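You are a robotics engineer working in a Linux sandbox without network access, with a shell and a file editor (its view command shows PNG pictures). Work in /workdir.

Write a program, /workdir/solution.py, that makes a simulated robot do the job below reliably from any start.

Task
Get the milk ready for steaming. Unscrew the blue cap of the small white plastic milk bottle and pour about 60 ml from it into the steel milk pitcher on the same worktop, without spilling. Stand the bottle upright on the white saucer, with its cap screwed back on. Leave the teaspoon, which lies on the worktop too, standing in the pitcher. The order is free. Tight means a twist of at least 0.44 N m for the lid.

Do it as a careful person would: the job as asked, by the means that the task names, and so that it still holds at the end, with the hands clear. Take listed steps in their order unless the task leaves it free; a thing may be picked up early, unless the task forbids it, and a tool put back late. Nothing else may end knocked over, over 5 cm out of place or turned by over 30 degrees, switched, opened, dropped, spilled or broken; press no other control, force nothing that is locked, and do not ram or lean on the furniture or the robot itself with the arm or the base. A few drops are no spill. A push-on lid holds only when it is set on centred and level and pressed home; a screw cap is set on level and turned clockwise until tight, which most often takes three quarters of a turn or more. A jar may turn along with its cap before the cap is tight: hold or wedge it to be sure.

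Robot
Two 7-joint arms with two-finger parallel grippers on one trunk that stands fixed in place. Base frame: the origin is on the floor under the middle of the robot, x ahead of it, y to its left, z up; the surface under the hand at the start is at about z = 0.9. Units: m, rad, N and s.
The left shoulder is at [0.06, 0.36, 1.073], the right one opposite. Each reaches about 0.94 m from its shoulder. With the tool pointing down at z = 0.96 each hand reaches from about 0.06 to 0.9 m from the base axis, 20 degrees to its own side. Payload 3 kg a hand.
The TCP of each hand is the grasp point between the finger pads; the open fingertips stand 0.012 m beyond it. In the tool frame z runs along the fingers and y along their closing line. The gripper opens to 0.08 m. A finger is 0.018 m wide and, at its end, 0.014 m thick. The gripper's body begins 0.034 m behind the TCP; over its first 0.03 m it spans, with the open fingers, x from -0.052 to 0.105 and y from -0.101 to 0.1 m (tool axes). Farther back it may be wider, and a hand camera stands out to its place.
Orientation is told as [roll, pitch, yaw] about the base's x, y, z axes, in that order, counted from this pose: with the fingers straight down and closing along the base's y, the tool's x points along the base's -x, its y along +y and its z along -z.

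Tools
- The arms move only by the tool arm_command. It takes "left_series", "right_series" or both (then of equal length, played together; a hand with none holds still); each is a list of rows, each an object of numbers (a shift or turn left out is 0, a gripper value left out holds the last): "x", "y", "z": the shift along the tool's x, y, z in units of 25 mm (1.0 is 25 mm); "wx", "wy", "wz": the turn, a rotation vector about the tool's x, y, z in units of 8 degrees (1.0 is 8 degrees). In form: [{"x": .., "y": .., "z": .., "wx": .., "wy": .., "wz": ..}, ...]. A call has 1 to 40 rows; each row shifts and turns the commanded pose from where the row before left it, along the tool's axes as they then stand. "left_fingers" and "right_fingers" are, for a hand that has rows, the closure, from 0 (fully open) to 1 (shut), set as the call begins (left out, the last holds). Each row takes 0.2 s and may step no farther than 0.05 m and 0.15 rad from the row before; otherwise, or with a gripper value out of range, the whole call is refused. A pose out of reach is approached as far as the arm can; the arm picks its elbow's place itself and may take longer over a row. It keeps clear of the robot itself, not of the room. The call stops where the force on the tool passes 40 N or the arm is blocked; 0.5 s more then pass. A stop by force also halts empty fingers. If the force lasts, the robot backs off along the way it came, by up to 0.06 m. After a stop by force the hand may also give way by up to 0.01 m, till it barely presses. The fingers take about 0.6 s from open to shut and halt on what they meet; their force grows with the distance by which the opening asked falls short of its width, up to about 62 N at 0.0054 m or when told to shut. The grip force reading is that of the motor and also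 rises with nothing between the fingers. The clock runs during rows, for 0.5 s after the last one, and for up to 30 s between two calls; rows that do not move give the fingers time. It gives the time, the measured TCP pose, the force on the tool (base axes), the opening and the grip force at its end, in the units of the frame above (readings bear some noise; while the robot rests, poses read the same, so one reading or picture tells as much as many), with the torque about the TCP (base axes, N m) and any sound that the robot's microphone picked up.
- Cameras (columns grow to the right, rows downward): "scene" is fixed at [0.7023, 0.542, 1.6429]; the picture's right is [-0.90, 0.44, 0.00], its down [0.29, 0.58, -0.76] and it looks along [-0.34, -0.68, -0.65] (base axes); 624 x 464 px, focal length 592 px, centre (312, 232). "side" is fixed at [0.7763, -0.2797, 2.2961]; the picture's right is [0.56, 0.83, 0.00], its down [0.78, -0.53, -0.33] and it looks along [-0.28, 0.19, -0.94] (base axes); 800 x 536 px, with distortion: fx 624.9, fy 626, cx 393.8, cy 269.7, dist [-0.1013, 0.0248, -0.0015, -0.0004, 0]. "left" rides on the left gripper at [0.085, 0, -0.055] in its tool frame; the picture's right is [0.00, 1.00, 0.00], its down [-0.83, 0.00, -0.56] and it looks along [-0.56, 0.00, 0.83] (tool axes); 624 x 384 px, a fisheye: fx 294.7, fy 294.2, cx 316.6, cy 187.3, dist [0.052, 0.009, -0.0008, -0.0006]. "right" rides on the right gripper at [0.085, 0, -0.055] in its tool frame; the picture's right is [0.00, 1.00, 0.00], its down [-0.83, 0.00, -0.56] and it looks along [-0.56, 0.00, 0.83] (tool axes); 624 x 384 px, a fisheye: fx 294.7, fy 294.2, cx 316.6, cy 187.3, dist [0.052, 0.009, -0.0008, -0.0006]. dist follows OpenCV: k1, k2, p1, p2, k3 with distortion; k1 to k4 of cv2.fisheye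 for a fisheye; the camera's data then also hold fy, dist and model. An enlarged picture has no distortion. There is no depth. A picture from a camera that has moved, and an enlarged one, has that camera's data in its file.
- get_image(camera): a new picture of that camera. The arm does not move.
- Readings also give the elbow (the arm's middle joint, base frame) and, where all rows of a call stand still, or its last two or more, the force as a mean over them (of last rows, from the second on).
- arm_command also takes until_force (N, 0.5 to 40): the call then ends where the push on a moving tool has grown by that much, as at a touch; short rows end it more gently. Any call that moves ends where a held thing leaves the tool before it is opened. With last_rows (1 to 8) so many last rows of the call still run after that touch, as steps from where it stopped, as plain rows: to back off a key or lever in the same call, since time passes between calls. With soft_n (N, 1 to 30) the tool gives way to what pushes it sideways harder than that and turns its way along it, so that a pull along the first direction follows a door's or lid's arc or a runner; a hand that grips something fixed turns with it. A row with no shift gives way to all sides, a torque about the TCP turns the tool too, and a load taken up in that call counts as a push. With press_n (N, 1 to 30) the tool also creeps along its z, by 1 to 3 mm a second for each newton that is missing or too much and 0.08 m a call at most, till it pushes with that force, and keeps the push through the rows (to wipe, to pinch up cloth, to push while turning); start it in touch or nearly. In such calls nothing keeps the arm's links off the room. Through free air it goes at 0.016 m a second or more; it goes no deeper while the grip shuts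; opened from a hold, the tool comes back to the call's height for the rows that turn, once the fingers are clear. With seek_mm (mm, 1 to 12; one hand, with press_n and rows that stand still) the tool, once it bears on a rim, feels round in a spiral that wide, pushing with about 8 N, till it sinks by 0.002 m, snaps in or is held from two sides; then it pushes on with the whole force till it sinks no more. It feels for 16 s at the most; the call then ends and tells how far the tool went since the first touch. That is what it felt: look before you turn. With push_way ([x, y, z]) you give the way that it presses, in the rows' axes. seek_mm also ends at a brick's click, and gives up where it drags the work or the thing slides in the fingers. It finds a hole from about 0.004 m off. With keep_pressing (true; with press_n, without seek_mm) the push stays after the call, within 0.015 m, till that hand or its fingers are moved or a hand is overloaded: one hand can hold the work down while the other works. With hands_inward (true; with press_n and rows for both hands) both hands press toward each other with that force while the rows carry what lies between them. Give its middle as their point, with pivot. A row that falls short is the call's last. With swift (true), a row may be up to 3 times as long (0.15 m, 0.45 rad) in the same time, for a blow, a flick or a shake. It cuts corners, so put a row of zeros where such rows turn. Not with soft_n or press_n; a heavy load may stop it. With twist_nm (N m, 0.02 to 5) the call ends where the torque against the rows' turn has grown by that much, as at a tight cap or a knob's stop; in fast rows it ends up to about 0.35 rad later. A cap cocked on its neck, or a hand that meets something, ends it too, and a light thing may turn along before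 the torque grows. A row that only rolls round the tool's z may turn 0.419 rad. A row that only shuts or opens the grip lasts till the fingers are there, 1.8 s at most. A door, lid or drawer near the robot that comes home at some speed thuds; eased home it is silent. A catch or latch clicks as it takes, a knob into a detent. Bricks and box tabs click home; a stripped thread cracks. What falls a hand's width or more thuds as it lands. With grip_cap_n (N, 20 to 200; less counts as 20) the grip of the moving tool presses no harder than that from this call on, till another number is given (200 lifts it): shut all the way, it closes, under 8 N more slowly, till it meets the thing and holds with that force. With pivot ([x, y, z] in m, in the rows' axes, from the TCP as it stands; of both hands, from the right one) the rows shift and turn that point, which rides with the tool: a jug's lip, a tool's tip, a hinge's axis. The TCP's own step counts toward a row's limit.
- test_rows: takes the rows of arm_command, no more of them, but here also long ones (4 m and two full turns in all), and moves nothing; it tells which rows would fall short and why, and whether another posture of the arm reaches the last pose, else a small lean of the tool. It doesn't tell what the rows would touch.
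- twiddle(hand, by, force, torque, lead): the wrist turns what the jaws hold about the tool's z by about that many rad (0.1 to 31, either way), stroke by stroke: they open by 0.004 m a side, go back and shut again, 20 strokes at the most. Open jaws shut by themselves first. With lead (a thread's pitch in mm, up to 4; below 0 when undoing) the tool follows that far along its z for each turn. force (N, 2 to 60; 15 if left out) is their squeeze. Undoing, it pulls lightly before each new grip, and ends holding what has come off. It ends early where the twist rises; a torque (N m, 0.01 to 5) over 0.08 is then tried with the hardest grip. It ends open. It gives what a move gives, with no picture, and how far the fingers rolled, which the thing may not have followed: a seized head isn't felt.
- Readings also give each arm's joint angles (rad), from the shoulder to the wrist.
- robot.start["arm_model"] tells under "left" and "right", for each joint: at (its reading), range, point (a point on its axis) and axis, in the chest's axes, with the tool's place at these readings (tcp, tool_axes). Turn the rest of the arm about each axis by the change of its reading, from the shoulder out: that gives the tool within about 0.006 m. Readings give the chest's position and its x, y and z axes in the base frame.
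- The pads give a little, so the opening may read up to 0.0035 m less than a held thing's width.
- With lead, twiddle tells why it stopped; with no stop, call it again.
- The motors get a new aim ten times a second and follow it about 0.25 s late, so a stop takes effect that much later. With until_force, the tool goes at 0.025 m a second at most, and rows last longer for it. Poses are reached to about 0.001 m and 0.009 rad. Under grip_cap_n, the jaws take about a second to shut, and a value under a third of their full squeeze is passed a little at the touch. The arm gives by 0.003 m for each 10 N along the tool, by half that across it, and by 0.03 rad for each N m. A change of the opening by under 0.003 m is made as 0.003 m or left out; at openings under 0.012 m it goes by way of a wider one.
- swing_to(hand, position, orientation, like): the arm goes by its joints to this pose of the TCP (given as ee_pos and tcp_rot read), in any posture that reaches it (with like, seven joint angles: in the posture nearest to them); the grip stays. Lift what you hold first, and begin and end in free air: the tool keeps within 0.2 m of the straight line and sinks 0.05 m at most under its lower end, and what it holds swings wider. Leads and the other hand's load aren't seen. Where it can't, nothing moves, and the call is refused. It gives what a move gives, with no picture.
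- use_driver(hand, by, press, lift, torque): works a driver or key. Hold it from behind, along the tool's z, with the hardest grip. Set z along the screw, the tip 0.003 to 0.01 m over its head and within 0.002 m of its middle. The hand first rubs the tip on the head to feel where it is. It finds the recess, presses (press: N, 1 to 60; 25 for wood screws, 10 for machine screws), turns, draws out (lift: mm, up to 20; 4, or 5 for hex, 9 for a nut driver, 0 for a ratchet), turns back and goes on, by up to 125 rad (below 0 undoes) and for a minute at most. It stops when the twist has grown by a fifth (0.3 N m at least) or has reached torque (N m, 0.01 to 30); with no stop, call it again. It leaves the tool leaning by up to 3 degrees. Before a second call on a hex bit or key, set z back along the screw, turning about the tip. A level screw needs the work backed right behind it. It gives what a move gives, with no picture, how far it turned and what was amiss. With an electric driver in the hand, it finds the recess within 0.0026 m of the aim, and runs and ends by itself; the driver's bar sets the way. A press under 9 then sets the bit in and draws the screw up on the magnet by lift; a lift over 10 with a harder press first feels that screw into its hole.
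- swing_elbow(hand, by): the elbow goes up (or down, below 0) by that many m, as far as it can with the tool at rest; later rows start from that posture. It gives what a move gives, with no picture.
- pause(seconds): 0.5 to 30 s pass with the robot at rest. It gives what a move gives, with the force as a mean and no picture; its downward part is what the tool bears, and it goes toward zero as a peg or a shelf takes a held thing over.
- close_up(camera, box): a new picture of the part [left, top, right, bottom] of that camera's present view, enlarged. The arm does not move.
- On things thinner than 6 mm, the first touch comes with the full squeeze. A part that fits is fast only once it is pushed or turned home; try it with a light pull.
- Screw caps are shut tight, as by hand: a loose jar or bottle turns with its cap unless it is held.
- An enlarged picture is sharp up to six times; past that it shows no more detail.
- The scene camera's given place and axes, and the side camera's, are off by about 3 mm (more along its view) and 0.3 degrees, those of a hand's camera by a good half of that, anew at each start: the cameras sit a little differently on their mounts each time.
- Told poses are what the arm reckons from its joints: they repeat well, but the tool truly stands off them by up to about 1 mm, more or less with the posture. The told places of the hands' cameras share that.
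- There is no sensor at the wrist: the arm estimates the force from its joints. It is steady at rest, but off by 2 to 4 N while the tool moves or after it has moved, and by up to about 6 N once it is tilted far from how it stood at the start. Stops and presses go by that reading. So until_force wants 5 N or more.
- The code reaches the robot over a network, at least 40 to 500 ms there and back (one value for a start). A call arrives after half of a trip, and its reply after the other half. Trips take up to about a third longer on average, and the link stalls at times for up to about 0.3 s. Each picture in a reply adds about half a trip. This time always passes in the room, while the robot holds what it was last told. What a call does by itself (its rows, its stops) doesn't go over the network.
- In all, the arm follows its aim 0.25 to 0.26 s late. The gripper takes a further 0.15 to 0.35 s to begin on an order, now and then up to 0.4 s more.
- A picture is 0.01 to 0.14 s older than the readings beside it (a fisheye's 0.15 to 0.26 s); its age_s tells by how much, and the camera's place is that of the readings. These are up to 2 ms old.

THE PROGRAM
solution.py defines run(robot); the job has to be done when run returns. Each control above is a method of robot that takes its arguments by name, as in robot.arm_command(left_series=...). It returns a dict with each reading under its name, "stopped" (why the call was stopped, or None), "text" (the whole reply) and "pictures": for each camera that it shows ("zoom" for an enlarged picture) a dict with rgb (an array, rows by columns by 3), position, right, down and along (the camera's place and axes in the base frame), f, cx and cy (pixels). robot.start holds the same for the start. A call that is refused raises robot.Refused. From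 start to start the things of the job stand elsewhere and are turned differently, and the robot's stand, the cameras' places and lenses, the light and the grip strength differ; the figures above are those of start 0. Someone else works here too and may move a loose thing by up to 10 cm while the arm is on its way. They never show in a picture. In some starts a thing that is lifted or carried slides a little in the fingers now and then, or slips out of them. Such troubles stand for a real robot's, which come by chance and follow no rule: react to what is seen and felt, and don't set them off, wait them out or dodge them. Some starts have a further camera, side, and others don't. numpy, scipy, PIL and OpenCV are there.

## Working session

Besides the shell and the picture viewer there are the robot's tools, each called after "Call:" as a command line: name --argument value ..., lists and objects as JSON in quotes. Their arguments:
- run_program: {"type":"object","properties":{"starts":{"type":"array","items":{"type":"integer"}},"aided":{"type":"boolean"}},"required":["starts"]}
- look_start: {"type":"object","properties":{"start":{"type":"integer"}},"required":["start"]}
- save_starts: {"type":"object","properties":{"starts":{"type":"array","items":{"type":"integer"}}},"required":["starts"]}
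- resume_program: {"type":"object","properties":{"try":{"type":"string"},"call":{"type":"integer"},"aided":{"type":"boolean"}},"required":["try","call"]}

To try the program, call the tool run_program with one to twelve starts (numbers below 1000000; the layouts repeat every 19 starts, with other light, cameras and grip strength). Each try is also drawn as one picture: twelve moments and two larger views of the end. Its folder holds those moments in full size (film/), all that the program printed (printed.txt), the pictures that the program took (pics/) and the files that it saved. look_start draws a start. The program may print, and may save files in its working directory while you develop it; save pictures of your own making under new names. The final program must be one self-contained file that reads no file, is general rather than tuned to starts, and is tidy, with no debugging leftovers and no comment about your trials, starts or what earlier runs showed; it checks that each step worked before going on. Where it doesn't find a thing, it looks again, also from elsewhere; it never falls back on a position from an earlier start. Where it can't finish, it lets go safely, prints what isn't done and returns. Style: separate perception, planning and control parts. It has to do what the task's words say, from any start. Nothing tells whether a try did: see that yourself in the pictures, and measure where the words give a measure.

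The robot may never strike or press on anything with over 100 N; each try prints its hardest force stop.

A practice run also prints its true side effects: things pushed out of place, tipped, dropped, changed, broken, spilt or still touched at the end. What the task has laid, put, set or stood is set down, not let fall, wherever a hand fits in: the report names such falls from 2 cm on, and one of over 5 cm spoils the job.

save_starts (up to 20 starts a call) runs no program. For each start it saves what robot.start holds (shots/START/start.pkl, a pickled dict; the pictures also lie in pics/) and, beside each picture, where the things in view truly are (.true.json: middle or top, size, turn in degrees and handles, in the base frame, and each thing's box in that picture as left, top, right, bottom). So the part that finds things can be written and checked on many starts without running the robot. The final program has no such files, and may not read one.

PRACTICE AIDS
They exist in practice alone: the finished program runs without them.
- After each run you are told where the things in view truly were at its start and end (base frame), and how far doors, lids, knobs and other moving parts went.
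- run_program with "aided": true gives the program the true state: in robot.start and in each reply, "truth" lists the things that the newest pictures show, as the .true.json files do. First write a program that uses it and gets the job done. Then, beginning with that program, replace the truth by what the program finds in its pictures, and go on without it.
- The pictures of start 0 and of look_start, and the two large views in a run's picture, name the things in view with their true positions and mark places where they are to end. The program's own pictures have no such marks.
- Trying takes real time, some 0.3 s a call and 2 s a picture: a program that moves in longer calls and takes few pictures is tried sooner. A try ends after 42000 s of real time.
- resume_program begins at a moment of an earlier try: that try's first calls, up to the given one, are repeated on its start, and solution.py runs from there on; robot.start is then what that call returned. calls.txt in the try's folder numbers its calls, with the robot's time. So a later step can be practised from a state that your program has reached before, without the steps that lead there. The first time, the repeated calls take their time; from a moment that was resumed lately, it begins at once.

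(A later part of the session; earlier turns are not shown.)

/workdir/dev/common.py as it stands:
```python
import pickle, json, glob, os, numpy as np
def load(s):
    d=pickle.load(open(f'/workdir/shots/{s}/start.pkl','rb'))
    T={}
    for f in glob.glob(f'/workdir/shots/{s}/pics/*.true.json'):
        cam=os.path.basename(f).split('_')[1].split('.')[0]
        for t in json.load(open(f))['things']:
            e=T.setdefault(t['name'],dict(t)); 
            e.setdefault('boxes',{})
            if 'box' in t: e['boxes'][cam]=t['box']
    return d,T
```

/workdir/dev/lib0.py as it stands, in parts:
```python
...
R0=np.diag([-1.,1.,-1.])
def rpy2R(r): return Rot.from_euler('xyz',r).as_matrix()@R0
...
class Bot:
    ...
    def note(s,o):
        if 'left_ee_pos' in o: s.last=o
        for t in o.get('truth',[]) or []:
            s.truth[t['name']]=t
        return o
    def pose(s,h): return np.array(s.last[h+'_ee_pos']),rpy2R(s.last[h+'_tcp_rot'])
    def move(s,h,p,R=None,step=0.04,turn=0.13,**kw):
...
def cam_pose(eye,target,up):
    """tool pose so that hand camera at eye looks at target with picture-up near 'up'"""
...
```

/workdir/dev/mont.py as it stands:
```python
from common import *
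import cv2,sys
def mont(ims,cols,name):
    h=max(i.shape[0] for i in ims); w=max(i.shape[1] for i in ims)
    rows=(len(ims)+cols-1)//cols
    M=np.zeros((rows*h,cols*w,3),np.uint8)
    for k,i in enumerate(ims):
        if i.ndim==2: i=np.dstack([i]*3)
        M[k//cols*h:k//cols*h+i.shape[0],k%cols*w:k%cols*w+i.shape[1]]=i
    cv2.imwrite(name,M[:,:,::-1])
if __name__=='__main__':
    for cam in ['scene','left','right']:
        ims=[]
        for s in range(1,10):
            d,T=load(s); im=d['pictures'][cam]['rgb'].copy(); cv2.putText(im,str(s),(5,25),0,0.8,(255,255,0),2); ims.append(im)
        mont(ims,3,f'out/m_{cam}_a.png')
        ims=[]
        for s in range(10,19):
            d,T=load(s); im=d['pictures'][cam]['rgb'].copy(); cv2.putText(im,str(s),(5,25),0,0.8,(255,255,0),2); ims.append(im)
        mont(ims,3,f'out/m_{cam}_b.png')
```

Call:
run_program --starts '[0]' --aided true

```text
start 0: the program ran to its end; ended at 8 s after 12 calls; force stops 0; side effects: none; picture: runs/002_start0/film.png
truly, at the start (base frame, m): milk bottle middle [0.46, -0.156, 0.976], turned -157.0 degrees; milk pitcher middle [0.346, -0.008, 0.948], turned -156.0 degrees; saucer middle [0.659, -0.163, 0.909], turned 23.0 degrees; teaspoon middle [0.736, -0.018, 0.907], turned -20.0 degrees; lid middle [0.46, -0.156, 1.048], turned -157.0 degrees; chocolate syrup lid middle [0.288, -0.534, 1.104], turned to 163.0 degrees (shut 0.0, open 165.0); stemmed glass middle [0.355, -0.465, 0.981], turned 90.0 degrees; steam wand middle [0.471, 0.325, 1.104], turned to 42.0 degrees (shut 0.0, open 65.0); power button middle [0.495, 0.405, 1.164], slid to -0.0 (shut 0.0, open 0.002); shot glass middle [0.511, -0.509, 0.934], turned 20.0 degrees; espresso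 button middle [0.521, 0.417, 1.164], slid to -0.0 (shut 0.0, open 0.002); syrup cap middle [0.353, -0.669, 1.202], turned 130.0 degrees; long coffee button middle [0.546, 0.429, 1.164], slid to -0.0 (shut 0.0, open 0.002); steam dial middle [0.537, 0.415, 1.123], turned to 0.0 degrees (shut 0.0, open -60.0); chocolate syrup bottle middle [0.307, -0.573, 1.003], turned 116.0 degrees; rinse button middle [0.571, 0.441, 1.164], slid to -0.0 (shut 0.0, open 0.002)
truly, at the end (base frame, m): milk bottle middle [0.46, -0.156, 0.976], turned -157.0 degrees; milk pitcher middle [0.346, -0.008, 0.948], turned -156.0 degrees; saucer middle [0.659, -0.163, 0.909], turned 23.0 degrees; teaspoon middle [0.736, -0.018, 0.907], turned -20.0 degrees; lid middle [0.46, -0.156, 1.048], turned -157.0 degrees; chocolate syrup lid middle [0.288, -0.534, 1.104], turned to 163.0 degrees (shut 0.0, open 165.0); stemmed glass middle [0.355, -0.465, 0.981], turned 90.0 degrees; shot glass middle [0.511, -0.509, 0.934], turned 20.0 degrees; syrup cap middle [0.353, -0.669, 1.202], turned 130.0 degrees; chocolate syrup bottle middle [0.307, -0.573, 1.003], turned 116.0 degrees; shot glass middle [0.463, -0.58, 0.934], turned 130.0 degrees; steam wand middle [0.471, 0.325, 1.104], turned to 42.0 degrees (shut 0.0, open 65.0); drip grid middle [0.556, 0.373, 0.932], turned 25.0 degrees; syrup bottle middle [0.353, -0.669, 1.054], turned 130.0 degrees
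truly, parts that move: chocolate syrup lid turns from 0 (shut) to 165 (open) degrees: 163 at the start, 163 to 163 on the way, 163 at the end; steam wand turns from 0 (shut) to 65 (open) degrees: 42 at the start, 42 to 42 on the way, 42 at the end; power button slides from 0 (shut) to 2 (open) mm: -0 at the start, -0 to -0 on the way, -0 at the end; espresso button slides from 0 (shut) to 2 (open) mm: -0 at the start, -0 to -0 on the way, -0 at the end; long coffee button slides from 0 (shut) to 2 (open) mm: -0 at the start, -0 to -0 on the way, -0 at the end; steam dial turns from 0 (shut) to -60 (open) degrees: 0 at the start, 0 to 0 on the way, 0 at the end; rinse button slides from 0 (shut) to 2 (open) mm: -0 at the start, -0 to -0 on the way, -0 at the end
: [0.14, 0.029, 0.014], 'yaw': -20.0, 'tilt': 0, 'foot_top_z': [0.9, 0.914], 'handles': [[0.718, -0.011, 0.907]]}, {'name': 'lid', 'centre': [0.46, -0.156, 1.048], 'size': [0.042, 0.042, 0.016], 'yaw': -157.0, 'tilt': 0, 'foot_top_z': [1.04, 1.056]}, {'name': 'chocolate syrup lid', 'centre': [0.288, -0.534, 1.104], 'handles': [[0.279, -0.515, 1.108]], 'moves': 'turns', 'axis': [-0.9, -0.44, 0.0], 'pivot': [0.298, -0.554, 1.102], 'now': 163.0, 'shut_open': [0.0, 165.0]}, {'name': 'stemmed glass', 'centre': [0.355, -0.465, 0.981], 'size': [0.089, 0.087, 0.162], 'yaw': 90.0, 'tilt': 0, 'foot_top_z': [0.9, 1.062]}, {'name': 'shot glass', 'centre': [0.511, -0.509, 0.934], 'size': [0.062, 0.06, 0.068], 'yaw': 20.0, 'tilt': 0, 'foot_top_z': [0.9, 0.968]}, {'name': 'syrup cap', 'centre': [0.353, -0.669, 1.202], 'size': [0.034, 0.034, 0.021], 'yaw': 130.0, 'tilt': 0, 'foot_top_z': [1.191, 1.212]}, {'name': 'chocolate syrup bottle', 'centre': [0.307, -0.573, 1.003], 'size': [0.102, 0.06, 0.206], 'yaw': 116.0, 'tilt': 0, 'foot_top_z':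 [0.9, 1.106]}, {'name': 'shot glass', 'centre': [0.463, -0.58, 0.934], 'size': [0.062, 0.06, 0.068], 'yaw': 130.0, 'tilt': 0, 'foot_top_z': [0.9, 0.968]}, {'name': 'steam wand', 'centre': [0.471, 0.325, 1.104], 'handles': [[0.471, 0.331, 1.112]], 'moves': 'turns', 'axis': [-1.0, -0.05, 0.0], 'pivot': [0.468, 0.384, 1.132], 'now': 42.0, 'shut_open': [0.0, 65.0]}, {'name': 'drip grid', 'centre': [0.556, 0.373, 0.932], 'size': [0.24, 0.099, 0.003], 'yaw': 25.0, 'tilt': 0, 'foot_top_z': [0.93, 0.933]}, {'name': 'syrup bottle', 'centre': [0.353, -0.669, 1.054], 'size': [0.082, 0.082, 0.309], 'yaw': 130.0, 'tilt': 0, 'foot_top_z': [0.9, 1.209]}], 'pictures': {}}
clock: 7.6
left_ee_pos: [0.7163, -0.0193, 1.0206]
left_tcp_rot: [0.002, 0.0, 0.002]
left_contact_force: [-0.1, -1.3, -1.5]
left_mean force: [-0.11, -1.37, -1.47]
left_ft_torque: [0.03, 0.19, -0.01]
left_finger_gap: 0.08
left_gripper_force: 0.0
left_joint angles: [0.435, 0.768, 0.148, 1.061, -0.106, 1.321, 0.569]
left_elbow: [0.307, 0.232, 1.244]
right_ee_pos: [0.4578, -0.2974, 1.2452]
right_tcp_rot: [0.0, 0.0, 0.002]
right_contact_force: [0.1, 0.6, -0.6]
right_mean force: [0.08, 0.6, -0.52]
right_ft_torque: [-0.11, -0.17, -0.03]
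right_finger_gap: 0.08
right_gripper_force: 0.0
right_joint angles: [0.052, -0.483, 0.079, 2.108, 0.037, 1.515, 0.117]
right_elbow: [-0.015, -0.357, 1.3911]
chest position: [-0.0001, 0.0, 1.0728]
chest axes: [[1.0, 0.0, 0.0], [0.0, 1.0, 0.0], [0.0, 0.0, 1.0]]
```

```bash
cd /workdir; ls -R runs | head -80; cut -c1-900 runs/002_start0/printed.txt; cat runs/002_start0/calls.txt | cut -c1-300
```

```text
runs:
002_start0

runs/002_start0:
a.pkl
b.pkl
calls.txt
film
film.png
pics
printed.txt
solution.py

runs/002_start0/film:
00_0s.png
01_0s.png
02_0s.png
03_5s.png
04_5s.png
05_5s.png
06_5s.png
07_5s.png
08_5s.png
09_8s.png
10_8s.png
11_8s.png

runs/002_start0/pics:
000_left.json
000_left.png
000_right.json
000_right.png
000_scene.json
000_scene.png
000_side.json
000_side.png
002_left.json
002_left.png
003_zoom.json
003_zoom.png
005_left.json
005_left.png
006_zoom.json
006_zoom.png
007_zoom.json
007_zoom.png
009_zoom.json
009_zoom.png
010_zoom.json
010_zoom.png
011_zoom.json
011_zoom.png
dict_keys(['stopped', 'text', 'clock', 'left_ee_pos', 'left_tcp_rot', 'left_contact_force', 'left_ft_torque', 'left_finger_gap', 'left_gripper_force', 'left_joint angles', 'left_elbow', 'right_ee_pos', 'right_tcp_rot', 'right_contact_force', 'right_ft_torque', 'right_finger_gap', 'right_gripper_force', 'right_joint angles', 'right_elbow', 'chest position', 'chest axes', 'truth', 'pictures', 'arm_model'])
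[{'name': 'milk bottle', 'centre': [0.46, -0.156, 0.976], 'size': [0.072, 0.072, 0.153], 'yaw': -157.0, 'tilt': 0, 'foot_top_z': [0.9, 1.053]}, {'name': 'milk pitcher', 'centre': [0.346, -0.008, 0.948], 'size': [0.118, 0.083, 0.097], 'yaw': -156.0, 'tilt': 0, 'foot_top_z': [0.9, 0.997]}, {'name': 'saucer', 'centre': [0.659, -0.163, 0.909], 'size': [0.12, 0.12, 0.018], 'yaw': 23.0, 'tilt': 0, 'foot_top_z': [0.9, 0.918]}, {'name': 'teaspoon', 'centre': [0.736, -0.018, 0.907], 'size': [0.14, 0.029, 0.014], 'yaw': -20.0, 'tilt': 0, 'foot_top_z': [0.9, 0.914], 'handles': [[0.718, -0.011, 0.907]]}, {'name': 'lid', 'centre': [0.46, -0.156, 1.048], 'size': [0.042, 0.042, 0.016], 'yaw': -157.0, 'tilt': 0, 'foot_top_z': [1.04, 1.056]}, {'name': 'chocolate syrup lid', 'centre': [0.288, -0.534, 1.104], 'handles': [[0.279, -0.515, 1.108]], 'moves': 'turns', 'axis': [-0.9, -0.44, 0.0], 'pivot': [0.298
['Refused', 'start']
move left [ 0.406 -0.008  1.15 ] err [-0.2  0.4 -0.5] [0.1 0.  0.1] q [0.527, -0.18, 0.269, 2.063, 0.049, 1.255, 0.778] F [1.4, 0.0, -0.8] T [-0.04, 0.3, 0.08] t 1.6
1.846055030822754 clock: 1.6
left_ee_pos: [0.4058, -0.0076, 1.1495]
left_tcp_rot: [0.002, 0.0, 0.002]
left_contact_force: [1.4, 0.0, -0.8]
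left_ft_torque: [-0.04, 0.3, 0.08]
left_finger_gap: 0.08
left_gripper_force: 0.0
left_joint angles: [0.527, -0.18, 0.269, 2.063, 0.049, 1.255, 0.778]
left_elbow: [0.068, 0.33, 1.398]
right_ee_pos: [0.4577, -0.2974, 1.2453]
right_tcp_rot: [0.0, 0.0, 0.002]
right_contact_force: [-0.1, 0.3, 0.4]
right_ft_torque: [-0.17, -0.1, -0.16]
right_finger_gap: 0.08
right_gripper_force: 0.0
right_joint angles: [0.051, -0.483, 0.079, 2.108, 0.037, 1.515, 0.117]
right_elbow: [-0.015, -0.357, 1.3911]
left joints allow a turn about the tool's z of: [4.363, -1.222]
chest position: [-0.0003, 0.0002, 1.0728]
chest axes: [[1.0, 0.0, 0.0002], [0.0, 1.0, -0.0002], [-0.0002, 0.0002, 1.0]] dict_keys(['stopped', 'text', 'clock', 'left_ee_pos', 'left_tcp_rot', 'left_contact_force', 'left_ft_torque', 'left_finger_gap', 'left_gripper_force', 'left_joint angles', 'left_elbow', 'right_ee_pos', 'right_tcp_rot', 'right_contact_force', 'right_ft_torque', 'right_finger_gap', 'right_gripper_force', 'right_joint angles', 'right_elbow', "left joints allow a turn about the tool's z of", 'chest position', 'chest axes', 'truth', 'pictures']) dict_keys([])
1.5139548778533936
2.40 times; it has an f, cx and cy of its own {'position': array([ 0.321 , -0.0089,  1.2042]), 'right': array([-8.0e-04,  1.0e+00,  1.1e-03]), 'down': array([8.277e-01, 1.000e-04, 5.611e-01]), 'along': array([ 0.5611,  0.0013, -0.8277]), 'f': 706.8, 'cx': 332.4, 'cy': 636.6, 'age_s': 0.241} (624, 624, 3)
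move left [ 0.716 -0.018  1.02 ] err [ 0.8 -1.4 -0.1] [ 0.1  0.1 -0. ] q [0.435, 0.77, 0.148, 1.059, -0.106, 1.323, 0.569] F [0.3, -1.6, -1.9] T [0.07, 0.22, 0.06] t 4.6
{'name': 'milk bottle', 'centre': [0.46, -0.156, 0.976], 'size': [0.072, 0.072, 0.153], 'yaw': -157.0, 'tilt': 0, 'foot_top_z': [0.9, 1.053]}
{'name': 'milk pitcher', 'centre': [0.346, -0.008, 0.948], 'size': [0.118, 0.083, 0.097], 'yaw': -156.0, 'tilt': 0, 'foot_top_z': [0.9, 0.997]}
{'name': 'saucer', 'centre': [0.659, -0.163, 0.909], 'size': [0.12, 0.12, 0.018], 'yaw': 23.0, 'tilt': 0, 'foot_top_z': [0.9, 0.918]}
{'name': 'teaspoon', 'centre': [0.736, -0.018, 0.907], 'size': [0.14, 0.029, 0.014], 'yaw': -20.0, 'tilt': 0, 'foot_top_z': [0.9, 0.914], 'handles': [[0.718, -0.011, 0.907]]}
{'stopped': None, 'text': 'left hand would fall short: row 1 (row 1: the arm is stretched; short by 0.462 m and 0.0 rad; no clear posture reaches the last pose from here)', 'left hand would fall short': 'row 1 (row 1: the arm is stretched; short by 0.462 m and 0.0 rad; no clear posture reaches the last pose from here)', 'truth': [{'name': 'milk bottle', 'centre': [0.46, -0.156, 0.976], 'size': [0.072, 0.072, 0.153], 'yaw': -157.0, 'tilt': 0, 'foot_top_z': [0.9, 1.053]}, {'name': 'milk pitcher', 'centre': [0.346, -0.008, 0.948], 'size': [0.118, 0.083, 0.097], 'yaw': -156.0, 'tilt': 0, 'foot_top_z': [0.9, 0.997]}, {'name': 'saucer', 'centre': [0.659, -0.163, 0.909], 'size': [0.12, 0.12, 0.018], 'yaw': 23.0, 'tilt': 0, 'foot_top_z': [0.9, 0.918]}, {'name': 'teaspoon', 'centre': [0.736, -0.018, 0.907], 'size': [0.14, 0.029, 0.014], 'yaw': -20.0, 'tilt': 0, 'foot_top_z': [0.9, 0.914], 'handle
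clock: 7.6
left_ee_pos: [0.7163, -0.0193, 1.0206]
left_tcp_rot: [0.002, 0.0, 0.002]
left_contact_force: [-0.1, -1.3, -1.5]
left_mean force: [-0.11, -1.37, -1.47]
left_ft_torque: [0.03, 0.19, -0.01]
left_finger_gap: 0.08
left_gripper_force: 0.0
left_joint angles: [0.435, 0.768, 0.148, 1.061, -0.106, 1.321, 0.569]
left_elbow: [0.307, 0.232, 1.244]
right_ee_pos: [0.4578, -0.2974, 1.2452]
right_tcp_rot: [0.0, 0.0, 0.002]
right_contact_force: [0.1, 0.6, -0.6]
right_mean force: [0.08, 0.6, -0.52]
right_ft_torque: [-0.11, -0.17, -0.03]
right_finger_gap: 0.08
right_gripper_force: 0.0
right_joint angles: [0.052, -0.483, 0.079, 2.108, 0.037, 1.515, 0.117]
right_elbow: [-0.015, -0.357, 1.3911]
chest position: [-0.0001, 0.0, 1.0728]
chest axes: [[1.0, 0.0, 0.0], [0.0, 1.0, 0.0], [0.0, 0.0, 1.0]]
1 1.6 s arm_command
2 1.8 s get_image
3 2.0 s close_up
4 4.6 s arm_command
5 4.8 s get_image
6 5.0 s close_up
7 5.2 s close_up
8 5.4 s close_up
9 5.6 s close_up
10 5.8 s close_up
11 6.0 s test_rows
12 7.6 s pause
```

View /workdir/runs/002_start0/film.png

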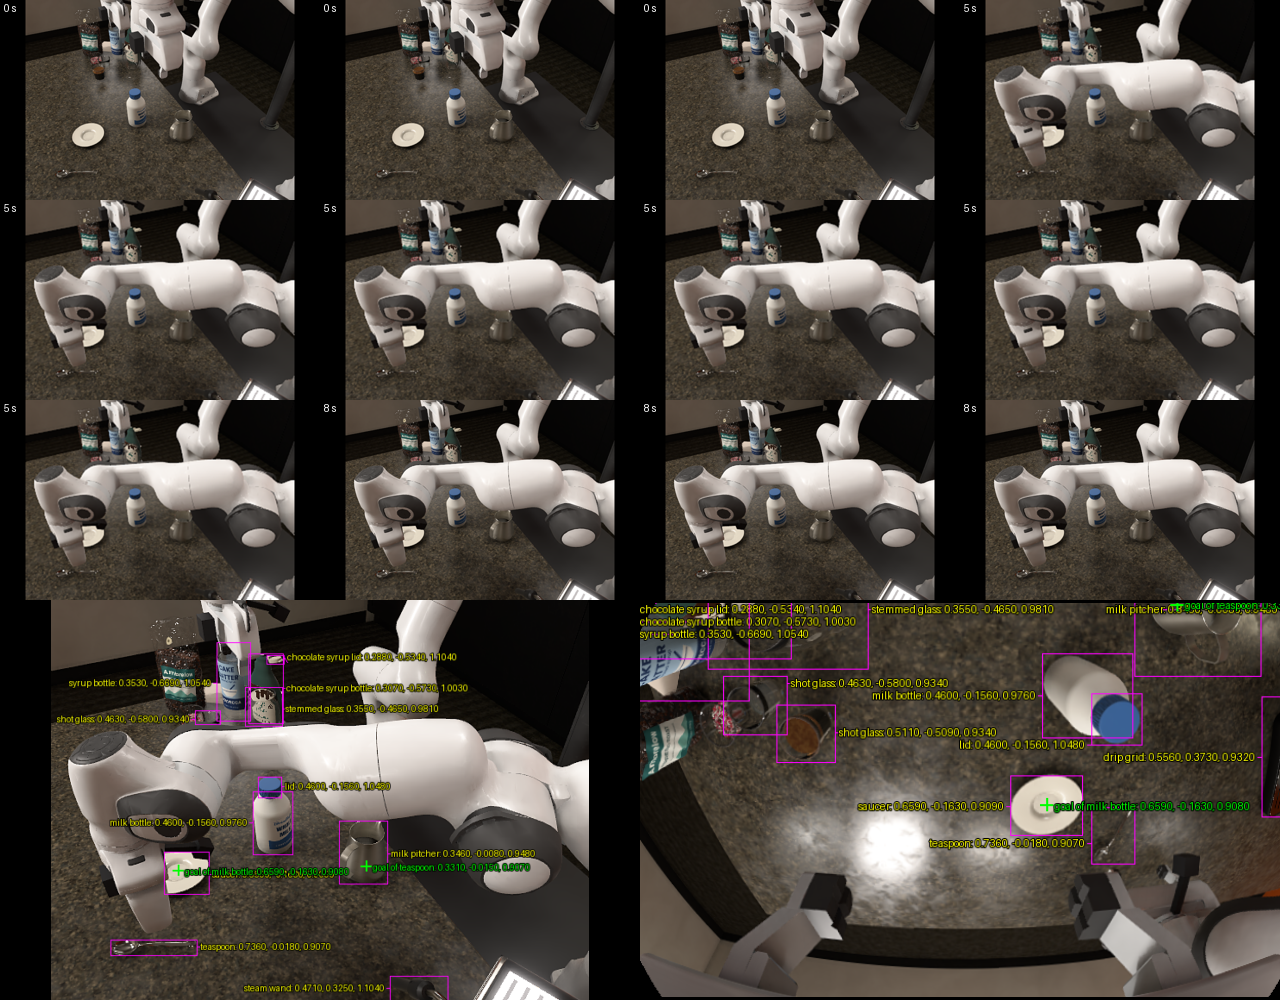

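```bash
cd /workdir/dev; cat > mp.py <<'E'
import sys,cv2,numpy as np
from mont import mont
out=sys.argv[1]; cols=int(sys.argv[2]); sc=float(sys.argv[3])
ims=[]
for f in sys.argv[4:]:
    im=cv2.imread(f)[:,:,::-1].copy()
    if sc!=1: im=cv2.resize(im,None,fx=sc,fy=sc,interpolation=cv2.INTER_AREA if sc<1 else cv2.INTER_CUBIC)
    cv2.putText(im,'/'.join(f.split('/')[-1:])[:-4],(3,14),0,0.45,(255,255,0),1); ims.append(im)
mont(ims,cols,out)
E
P=../runs/002_start0/pics; python3 mp.py out/a.png 3 1 $P/002_left.png $P/003_zoom.png $P/005_left.png $P/006_zoom.png $P/009_zoom.png $P/010_zoom.png
```

```text
(no output)
```

View /workdir/dev/out/a.png

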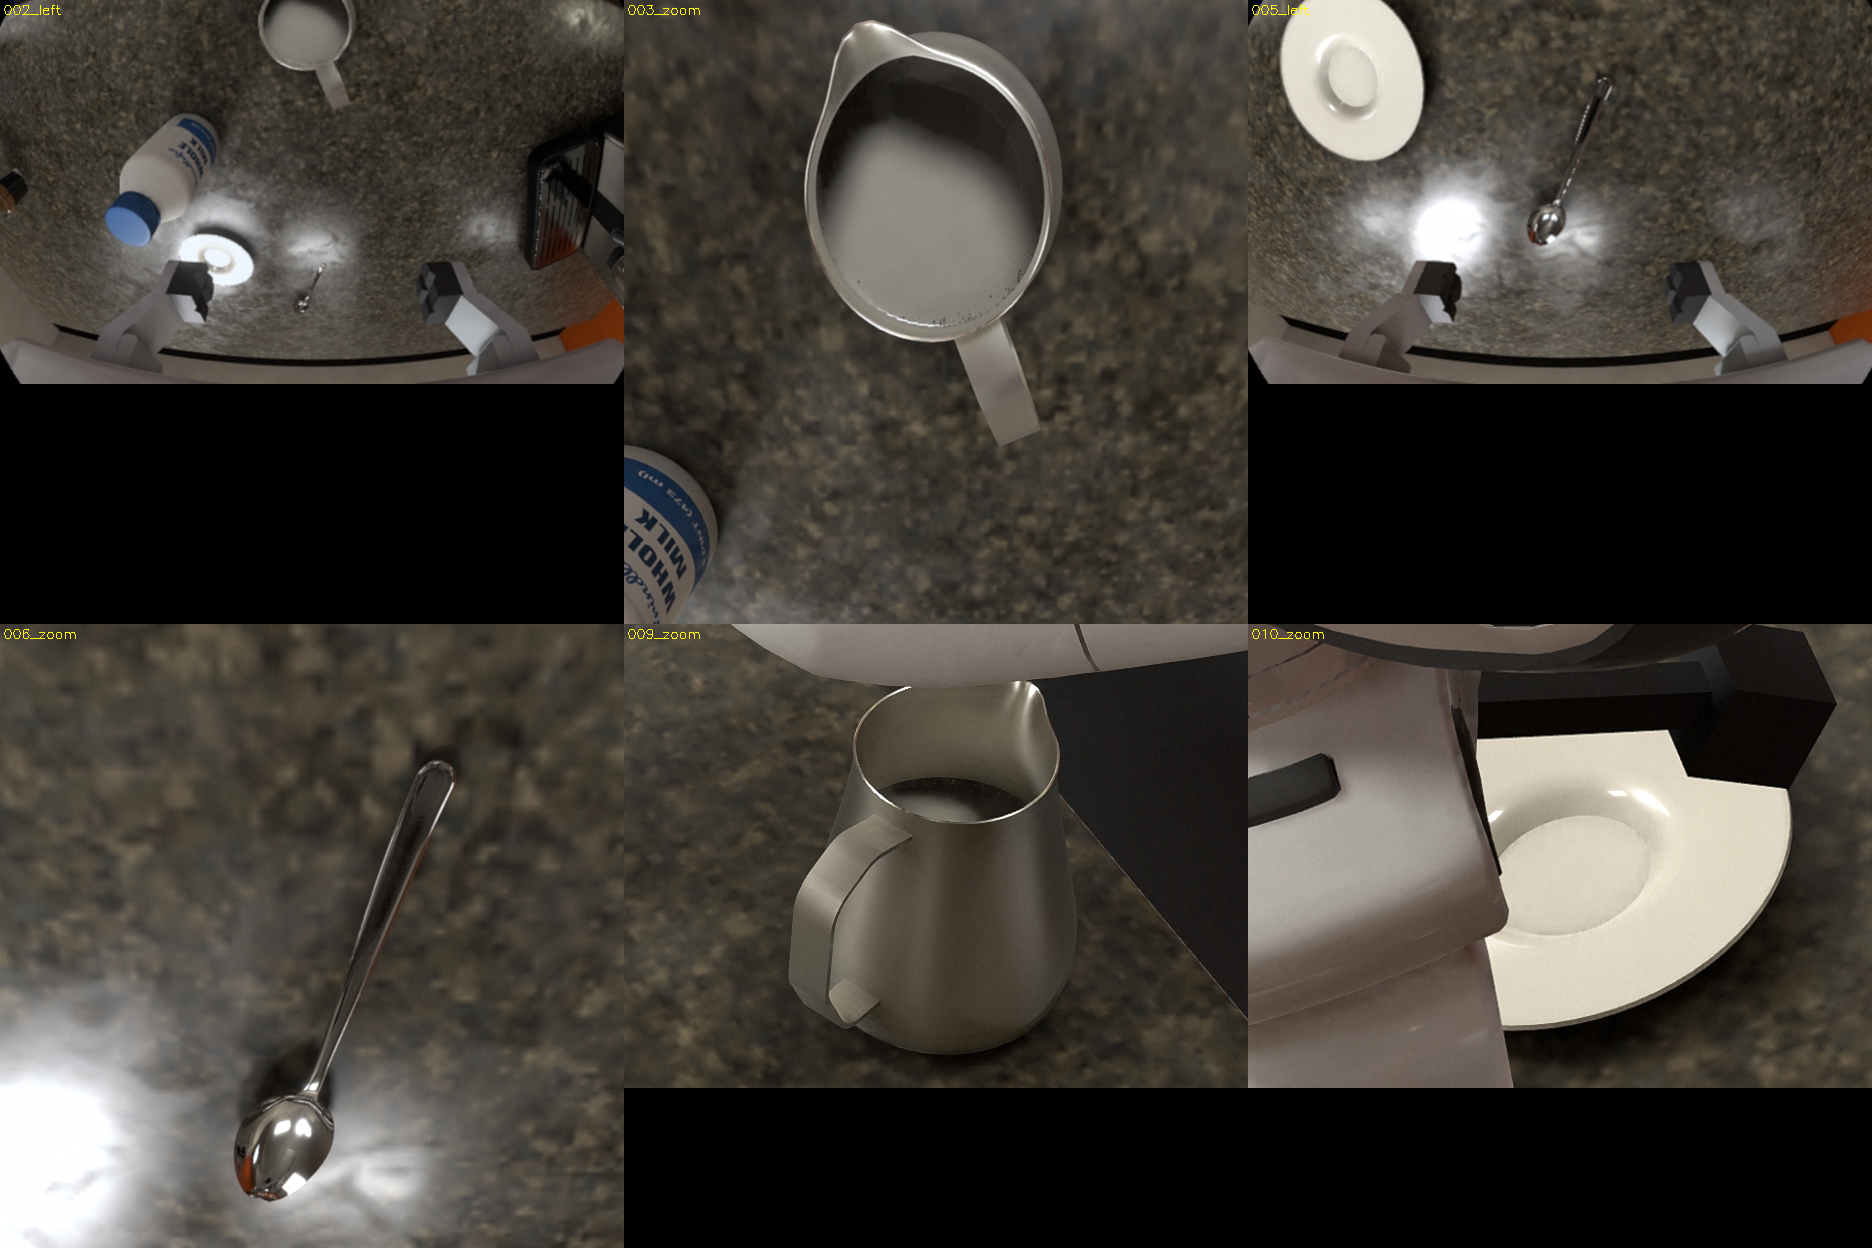

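```bash
cd /workdir; cat > dev/e2.py <<'E'
def project(p,P):
    d=np.atleast_2d(P)-p['position']; x,y,z=d@p['right'],d@p['down'],d@p['along']
    if p.get('model')=='fisheye':
        r=np.hypot(x,y); th=np.arctan2(r,z); k=p['dist']; t2=th*th
        s=th*(1+t2*(k[0]+t2*(k[1]+t2*(k[2]+t2*k[3]))))/np.maximum(r,1e-9); u,v=x*s,y*s
    else: u,v=x/z,y/z
    return np.stack([p['cx']+p['f']*u,p['cy']+p.get('fy',p['f'])*v],-1)
def hand_cam(b,h):
    c=dict(b.r.start['pictures'][h]); p0,Ra=np.array(b.r.start[h+'_ee_pos']),rpy2R(b.r.start[h+'_tcp_rot']); p,R=b.pose(h)
    M=R@Ra.T
    c['position']=p+M@(c['position']-p0)
    for k in('right','down','along'): c[k]=M@c[k]
    return c
def zoom(b,cam,P,rad,name=None):
    c=hand_cam(b,cam) if cam in('left','right') else b.r.start['pictures'][cam]
    u=project(c,P)[0]; r=rad*c['f']/np.linalg.norm(P-c['position']); H,W=c['rgb'].shape[:2]
    box=[int(max(0,u[0]-r)),int(max(0,u[1]-r)),int(min(W,u[0]+r)),int(min(H,u[1]+r))]
    o=b.note(b.r.close_up(camera=cam,box=box)); p=o['pictures']['zoom']
    if name: pickle.dump((p,{k:v for k,v in b.last.items() if k!='pictures'},b.truth),open(name+'.pkl','wb'))
    return p
def pitcher_axis(t):
    a=np.radians(t['yaw']); return np.array(t['centre'][:2])+0.0165*np.array([np.cos(a),np.sin(a)])
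E
cat > dev/e2r.py <<'E'
def run(robot):
    b=Bot(robot)
    bt=np.array(b.truth['milk bottle']['centre']); sp=np.array(b.truth['teaspoon']['centre']); sa=np.array(b.truth['saucer']['centre'])
    pt=np.r_[pitcher_axis(b.truth['milk pitcher']),0.96]
    zoom(b,'scene',pt,0.08,'sc_p'); zoom(b,'scene',bt,0.09,'sc_b'); zoom(b,'scene',sp,0.08,'sc_s')
    b.move('right',[0.4,-0.4,1.35],R0)
    for i,(az,el) in enumerate([(180,85),(180,55),(140,45),(100,60)]):
        a,e=np.radians([az,el]); eye=pt+0.2*np.array([np.cos(a)*np.cos(e),np.sin(a)*np.cos(e),np.sin(e)])
        p,R=cam_pose(eye,pt,np.array([np.cos(a),np.sin(a),0])*1.0-Z*0.1)
        b.move('left',p,R)
        zoom(b,'left',pt,0.08,f'p{i}')
E
cat dev/lib0.py dev/e2.py dev/e2r.py > solution.py
```

```text
(no output)
```

Call:
run_program --starts '[12,13]' --aided true

```text
start 12: the program ran to its end; ended at 10 s after 12 calls; force stops 0; side effects: none; picture: runs/003_start12/film.png
truly, at the start (base frame, m): milk bottle middle [0.507, -0.151, 0.976], turned -96.0 degrees; milk pitcher middle [0.622, -0.026, 0.948], turned -3.0 degrees; saucer middle [0.648, -0.237, 0.909], turned -66.0 degrees; teaspoon middle [0.632, 0.158, 0.907], turned 131.0 degrees; steam wand middle [0.521, 0.325, 1.104], turned to 42.0 degrees (shut 0.0, open 65.0); power button middle [0.545, 0.405, 1.164], slid to -0.0 (shut 0.0, open 0.002); lid middle [0.507, -0.151, 1.048], turned -96.0 degrees; espresso button middle [0.571, 0.417, 1.164], slid to -0.0 (shut 0.0, open 0.002); steam dial middle [0.587, 0.415, 1.123], turned to 0.0 degrees (shut 0.0, open -60.0); long coffee button middle [0.596, 0.429, 1.164], slid to -0.0 (shut 0.0, open 0.002); chocolate syrup lid middle [0.338, -0.534, 1.104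], turned to 163.0 degrees (shut 0.0, open 165.0); rinse button middle [0.622, 0.44, 1.164], slid to -0.0 (shut 0.0, open 0.002); stemmed glass middle [0.405, -0.465, 0.981], turned 90.0 degrees; syrup cap middle [0.403, -0.669, 1.202], turned 130.0 degrees; drip grid middle [0.606, 0.373, 0.932], turned 25.0 degrees
truly, at the end (base frame, m): milk bottle middle [0.507, -0.151, 0.976], turned -96.0 degrees; milk pitcher middle [0.622, -0.026, 0.948], turned -3.0 degrees; saucer middle [0.648, -0.237, 0.909], turned -66.0 degrees; teaspoon middle [0.632, 0.158, 0.907], turned 131.0 degrees; lid middle [0.507, -0.151, 1.048], turned -96.0 degrees; chocolate syrup lid middle [0.338, -0.534, 1.104], turned to 163.0 degrees (shut 0.0, open 165.0); syrup cap middle [0.403, -0.669, 1.202], turned 130.0 degrees; steam wand middle [0.521, 0.325, 1.104], turned to 42.0 degrees (shut 0.0, open 65.0); stemmed glass middle [0.405, -0.465, 0.981], turned 90.0 degrees; drip grid middle [0.606, 0.373, 0.932], turned 25.0 degrees; chocolate syrup bottle middle [0.357, -0.573, 1.003], turned 116.0 degrees; steam dial middle [0.587, 0.415, 1.123], turned to 0.0 degrees (shut 0.0, open -60.0); syrup bottle middle [0.403, -0.669, 1.054], turned 130.0 degrees; power button middle [0.545, 0.405, 1.164], slid to -0.0 (shut 0.0, open 0.002); espresso button middle [0.571, 0.417, 1.164], slid to -0.0 (shut 0.0, open 0.002); long coffee button middle [0.596, 0.429, 1.164], slid to -0.0 (shut 0.0, open 0.002)
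truly, parts that move: steam wand turns from 0 (shut) to 65 (open) degrees: 42 at the start, 42 to 42 on the way, 42 at the end; power button slides from 0 (shut) to 2 (open) mm: -0 at the start, -0 to -0 on the way, -0 at the end; espresso button slides from 0 (shut) to 2 (open) mm: -0 at the start, -0 to -0 on the way, -0 at the end; steam dial turns from 0 (shut) to -60 (open) degrees: 0 at the start, 0 to 0 on the way, 0 at the end; long coffee button slides from 0 (shut) to 2 (open) mm: -0 at the start, -0 to -0 on the way, -0 at the end; chocolate syrup lid turns from 0 (shut) to 165 (open) degrees: 163 at the start, 163 to 163 on the way, 163 at the end; rinse button slides from 0 (shut) to 2 (open) mm: -0 at the start, -0 to -0 on the way, -0 at the end
move right [ 0.4  -0.4   1.35] err [0.3 0.1 0.3] [ 0.1 -0.1  0. ] q [-0.003, -0.564, -0.07, 1.888, -0.037, 1.813, -0.073] F [0.8, -0.1, -1.4] T [0.06, -0.13, -0.03] t 1.9
move left [ 0.6685 -0.0269  1.0698] err [-29.4  21.8  28.6] [ 0.  -4.6  0.2] q [0.436, 0.963, 0.176, 0.483, 0.091, 2.065, 0.595] F [-1.9, -1.1, 0.8] T [0.14, -0.18, -0.07] t 4.2
move left [ 0.6096 -0.0269  1.0701] err [-0.4  0.8 -0.7] [-0.1  0.4 -0.1] q [0.545, 0.38, 0.082, 1.559, -0.037, 1.196, 0.634] F [-0.1, -1.3, -0.6] T [0.09, -0.13, 0.03] t 6.0
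move left [0.602  0.0037 1.0634] err [-0.2 -0.3 -0.3] [-0.1  0.  -0.2] q [0.428, 0.216, 0.159, 1.866, -0.012, 0.874, -0.113] F [0.3, -0.4, 1.1] T [0.14, -0.02, -0.1] t 8.0
move left [ 0.6351 -0.0079  1.0722] err [-0.2  0.3 -0.3] [ 0.   0.1 -0.2] q [0.415, 0.468, 0.216, 1.414, -0.154, 1.325, -0.745] F [-0.8, -1.4, 0.3] T [0.1, -0.03, -0.01] t 10.0

start 13: the program ran to its end; ended at 12 s after 12 calls; force stops 0; side effects: none; picture: runs/003_start13/film.png
truly, at the start (base frame, m): milk bottle middle [0.396, -0.109, 0.976], turned -170.0 degrees; milk pitcher middle [0.526, 0.114, 0.948], turned -123.0 degrees; saucer middle [0.59, -0.063, 0.909], turned 86.0 degrees; teaspoon middle [0.677, 0.125, 0.907], turned 44.0 degrees; steam wand middle [0.471, 0.375, 1.104], turned to 42.0 degrees (shut 0.0, open 65.0); power button middle [0.495, 0.455, 1.164], slid to -0.0 (shut 0.0, open 0.002); espresso button middle [0.521, 0.467, 1.164], slid to -0.0 (shut 0.0, open 0.002); long coffee button middle [0.546, 0.479, 1.164], slid to -0.0 (shut 0.0, open 0.002); steam dial middle [0.537, 0.465, 1.123], turned to 0.0 degrees (shut 0.0, open -60.0); lid middle [0.396, -0.109, 1.048], turned -170.0 degrees; rinse button middle [0.572, 0.49, 1.164], slid to -0.0 (shut 0.0, open 0.002); chocolate syrup lid middle [0.288, -0.484, 1.104], turned to 163.0 degrees (shut 0.0, open 165.0); drip grid middle [0.556, 0.423, 0.932], turned 25.0 degrees; stemmed glass middle [0.355, -0.415, 0.981], turned 90.0 degrees; syrup cap middle [0.353, -0.619, 1.202], turned 130.0 degrees; drip tray middle [0.543, 0.451, 0.916], turned 25.0 degrees
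truly, at the end (base frame, m): milk bottle middle [0.396, -0.109, 0.976], turned -170.0 degrees; milk pitcher middle [0.526, 0.114, 0.948], turned -123.0 degrees; saucer middle [0.59, -0.063, 0.909], turned 86.0 degrees; teaspoon middle [0.677, 0.125, 0.907], turned 44.0 degrees; lid middle [0.396, -0.109, 1.048], turned -170.0 degrees; steam wand middle [0.471, 0.375, 1.104], turned to 42.0 degrees (shut 0.0, open 65.0); syrup cap middle [0.353, -0.619, 1.202], turned 130.0 degrees; chocolate syrup lid middle [0.288, -0.484, 1.104], turned to 163.0 degrees (shut 0.0, open 165.0); drip grid middle [0.556, 0.423, 0.932], turned 25.0 degrees; power button middle [0.495, 0.455, 1.164], slid to -0.0 (shut 0.0, open 0.002); steam dial middle [0.537, 0.465, 1.123], turned to 0.0 degrees (shut 0.0, open -60.0); espresso button middle [0.521, 0.467, 1.164], slid to -0.0 (shut 0.0, open 0.002); stemmed glass middle [0.355, -0.415, 0.981], turned 90.0 degrees; long coffee button middle [0.546, 0.479, 1.164], slid to -0.0 (shut 0.0, open 0.002); drip tray middle [0.543, 0.451, 0.916], turned 25.0 degrees; rinse button middle [0.572, 0.49, 1.164], slid to -0.0 (shut 0.0, open 0.002)
truly, parts that move: steam wand turns from 0 (shut) to 65 (open) degrees: 42 at the start, 42 to 42 on the way, 42 at the end; power button slides from 0 (shut) to 2 (open) mm: -0 at the start, -0 to -0 on the way, -0 at the end; espresso button slides from 0 (shut) to 2 (open) mm: -0 at the start, -0 to -0 on the way, -0 at the end; long coffee button slides from 0 (shut) to 2 (open) mm: -0 at the start, -0 to -0 on the way, -0 at the end; steam dial turns from 0 (shut) to -60 (open) degrees: 0 at the start, 0 to 0 on the way, 0 at the end; rinse button slides from 0 (shut) to 2 (open) mm: -0 at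 the start, -0 to -0 on the way, -0 at the end; chocolate syrup lid turns from 0 (shut) to 165 (open) degrees: 163 at the start, 163 to 163 on the way, 163 at the end
move right [ 0.4  -0.4   1.35] err [-0.1  0.4  0.2] [ 0.2 -0.1  0. ] q [0.012, -0.565, -0.08, 1.888, -0.04, 1.815, -0.066] F [-0.2, 0.3, -0.6] T [0.02, -0.34, 0.05] t 2.7
move left [0.547  0.1002 1.0698] err [-0.1 -0.5  0. ] [0.2 0.1 0.1] q [0.213, 0.321, 0.236, 1.618, 0.14, 1.674, 0.438] F [2.0, -1.7, 1.5] T [0.1, 0.12, -0.13] t 4.7
move left [0.4881 0.1002 1.0701] err [0.1 0.  0.1] [-0.5 -0.1 -0. ] q [0.26, -0.152, 0.278, 2.244, 0.047, 1.028, 0.51] F [0.4, 0.4, 1.8] T [-0.15, 0.07, 0.1] t 6.7
move left [0.4806 0.1308 1.0634] err [-0.1  0.5  0.1] [ 0.3 -0.2 -0.4] q [0.332, -0.288, 0.154, 2.454, 0.11, 0.789, -0.293] F [0.4, 2.0, 1.0] T [-0.23, 0.02, -0.12] t 9.0
move left [0.5137 0.1191 1.0722] err [ 0.7  0.5 -0.1] [-0.1  0.3 -0.1] q [0.372, -0.073, 0.129, 2.142, -0.049, 1.122, -0.874] F [-0.4, 0.7, 0.0] T [-0.13, -0.07, -0.02] t 11.2
```

```bash
cd /workdir/dev; python3 mp.py out/a.png 5 0.62 ../runs/003_start12/pics/*zoom.png ../runs/003_start13/pics/*zoom.png
```

```text
(no output)
```

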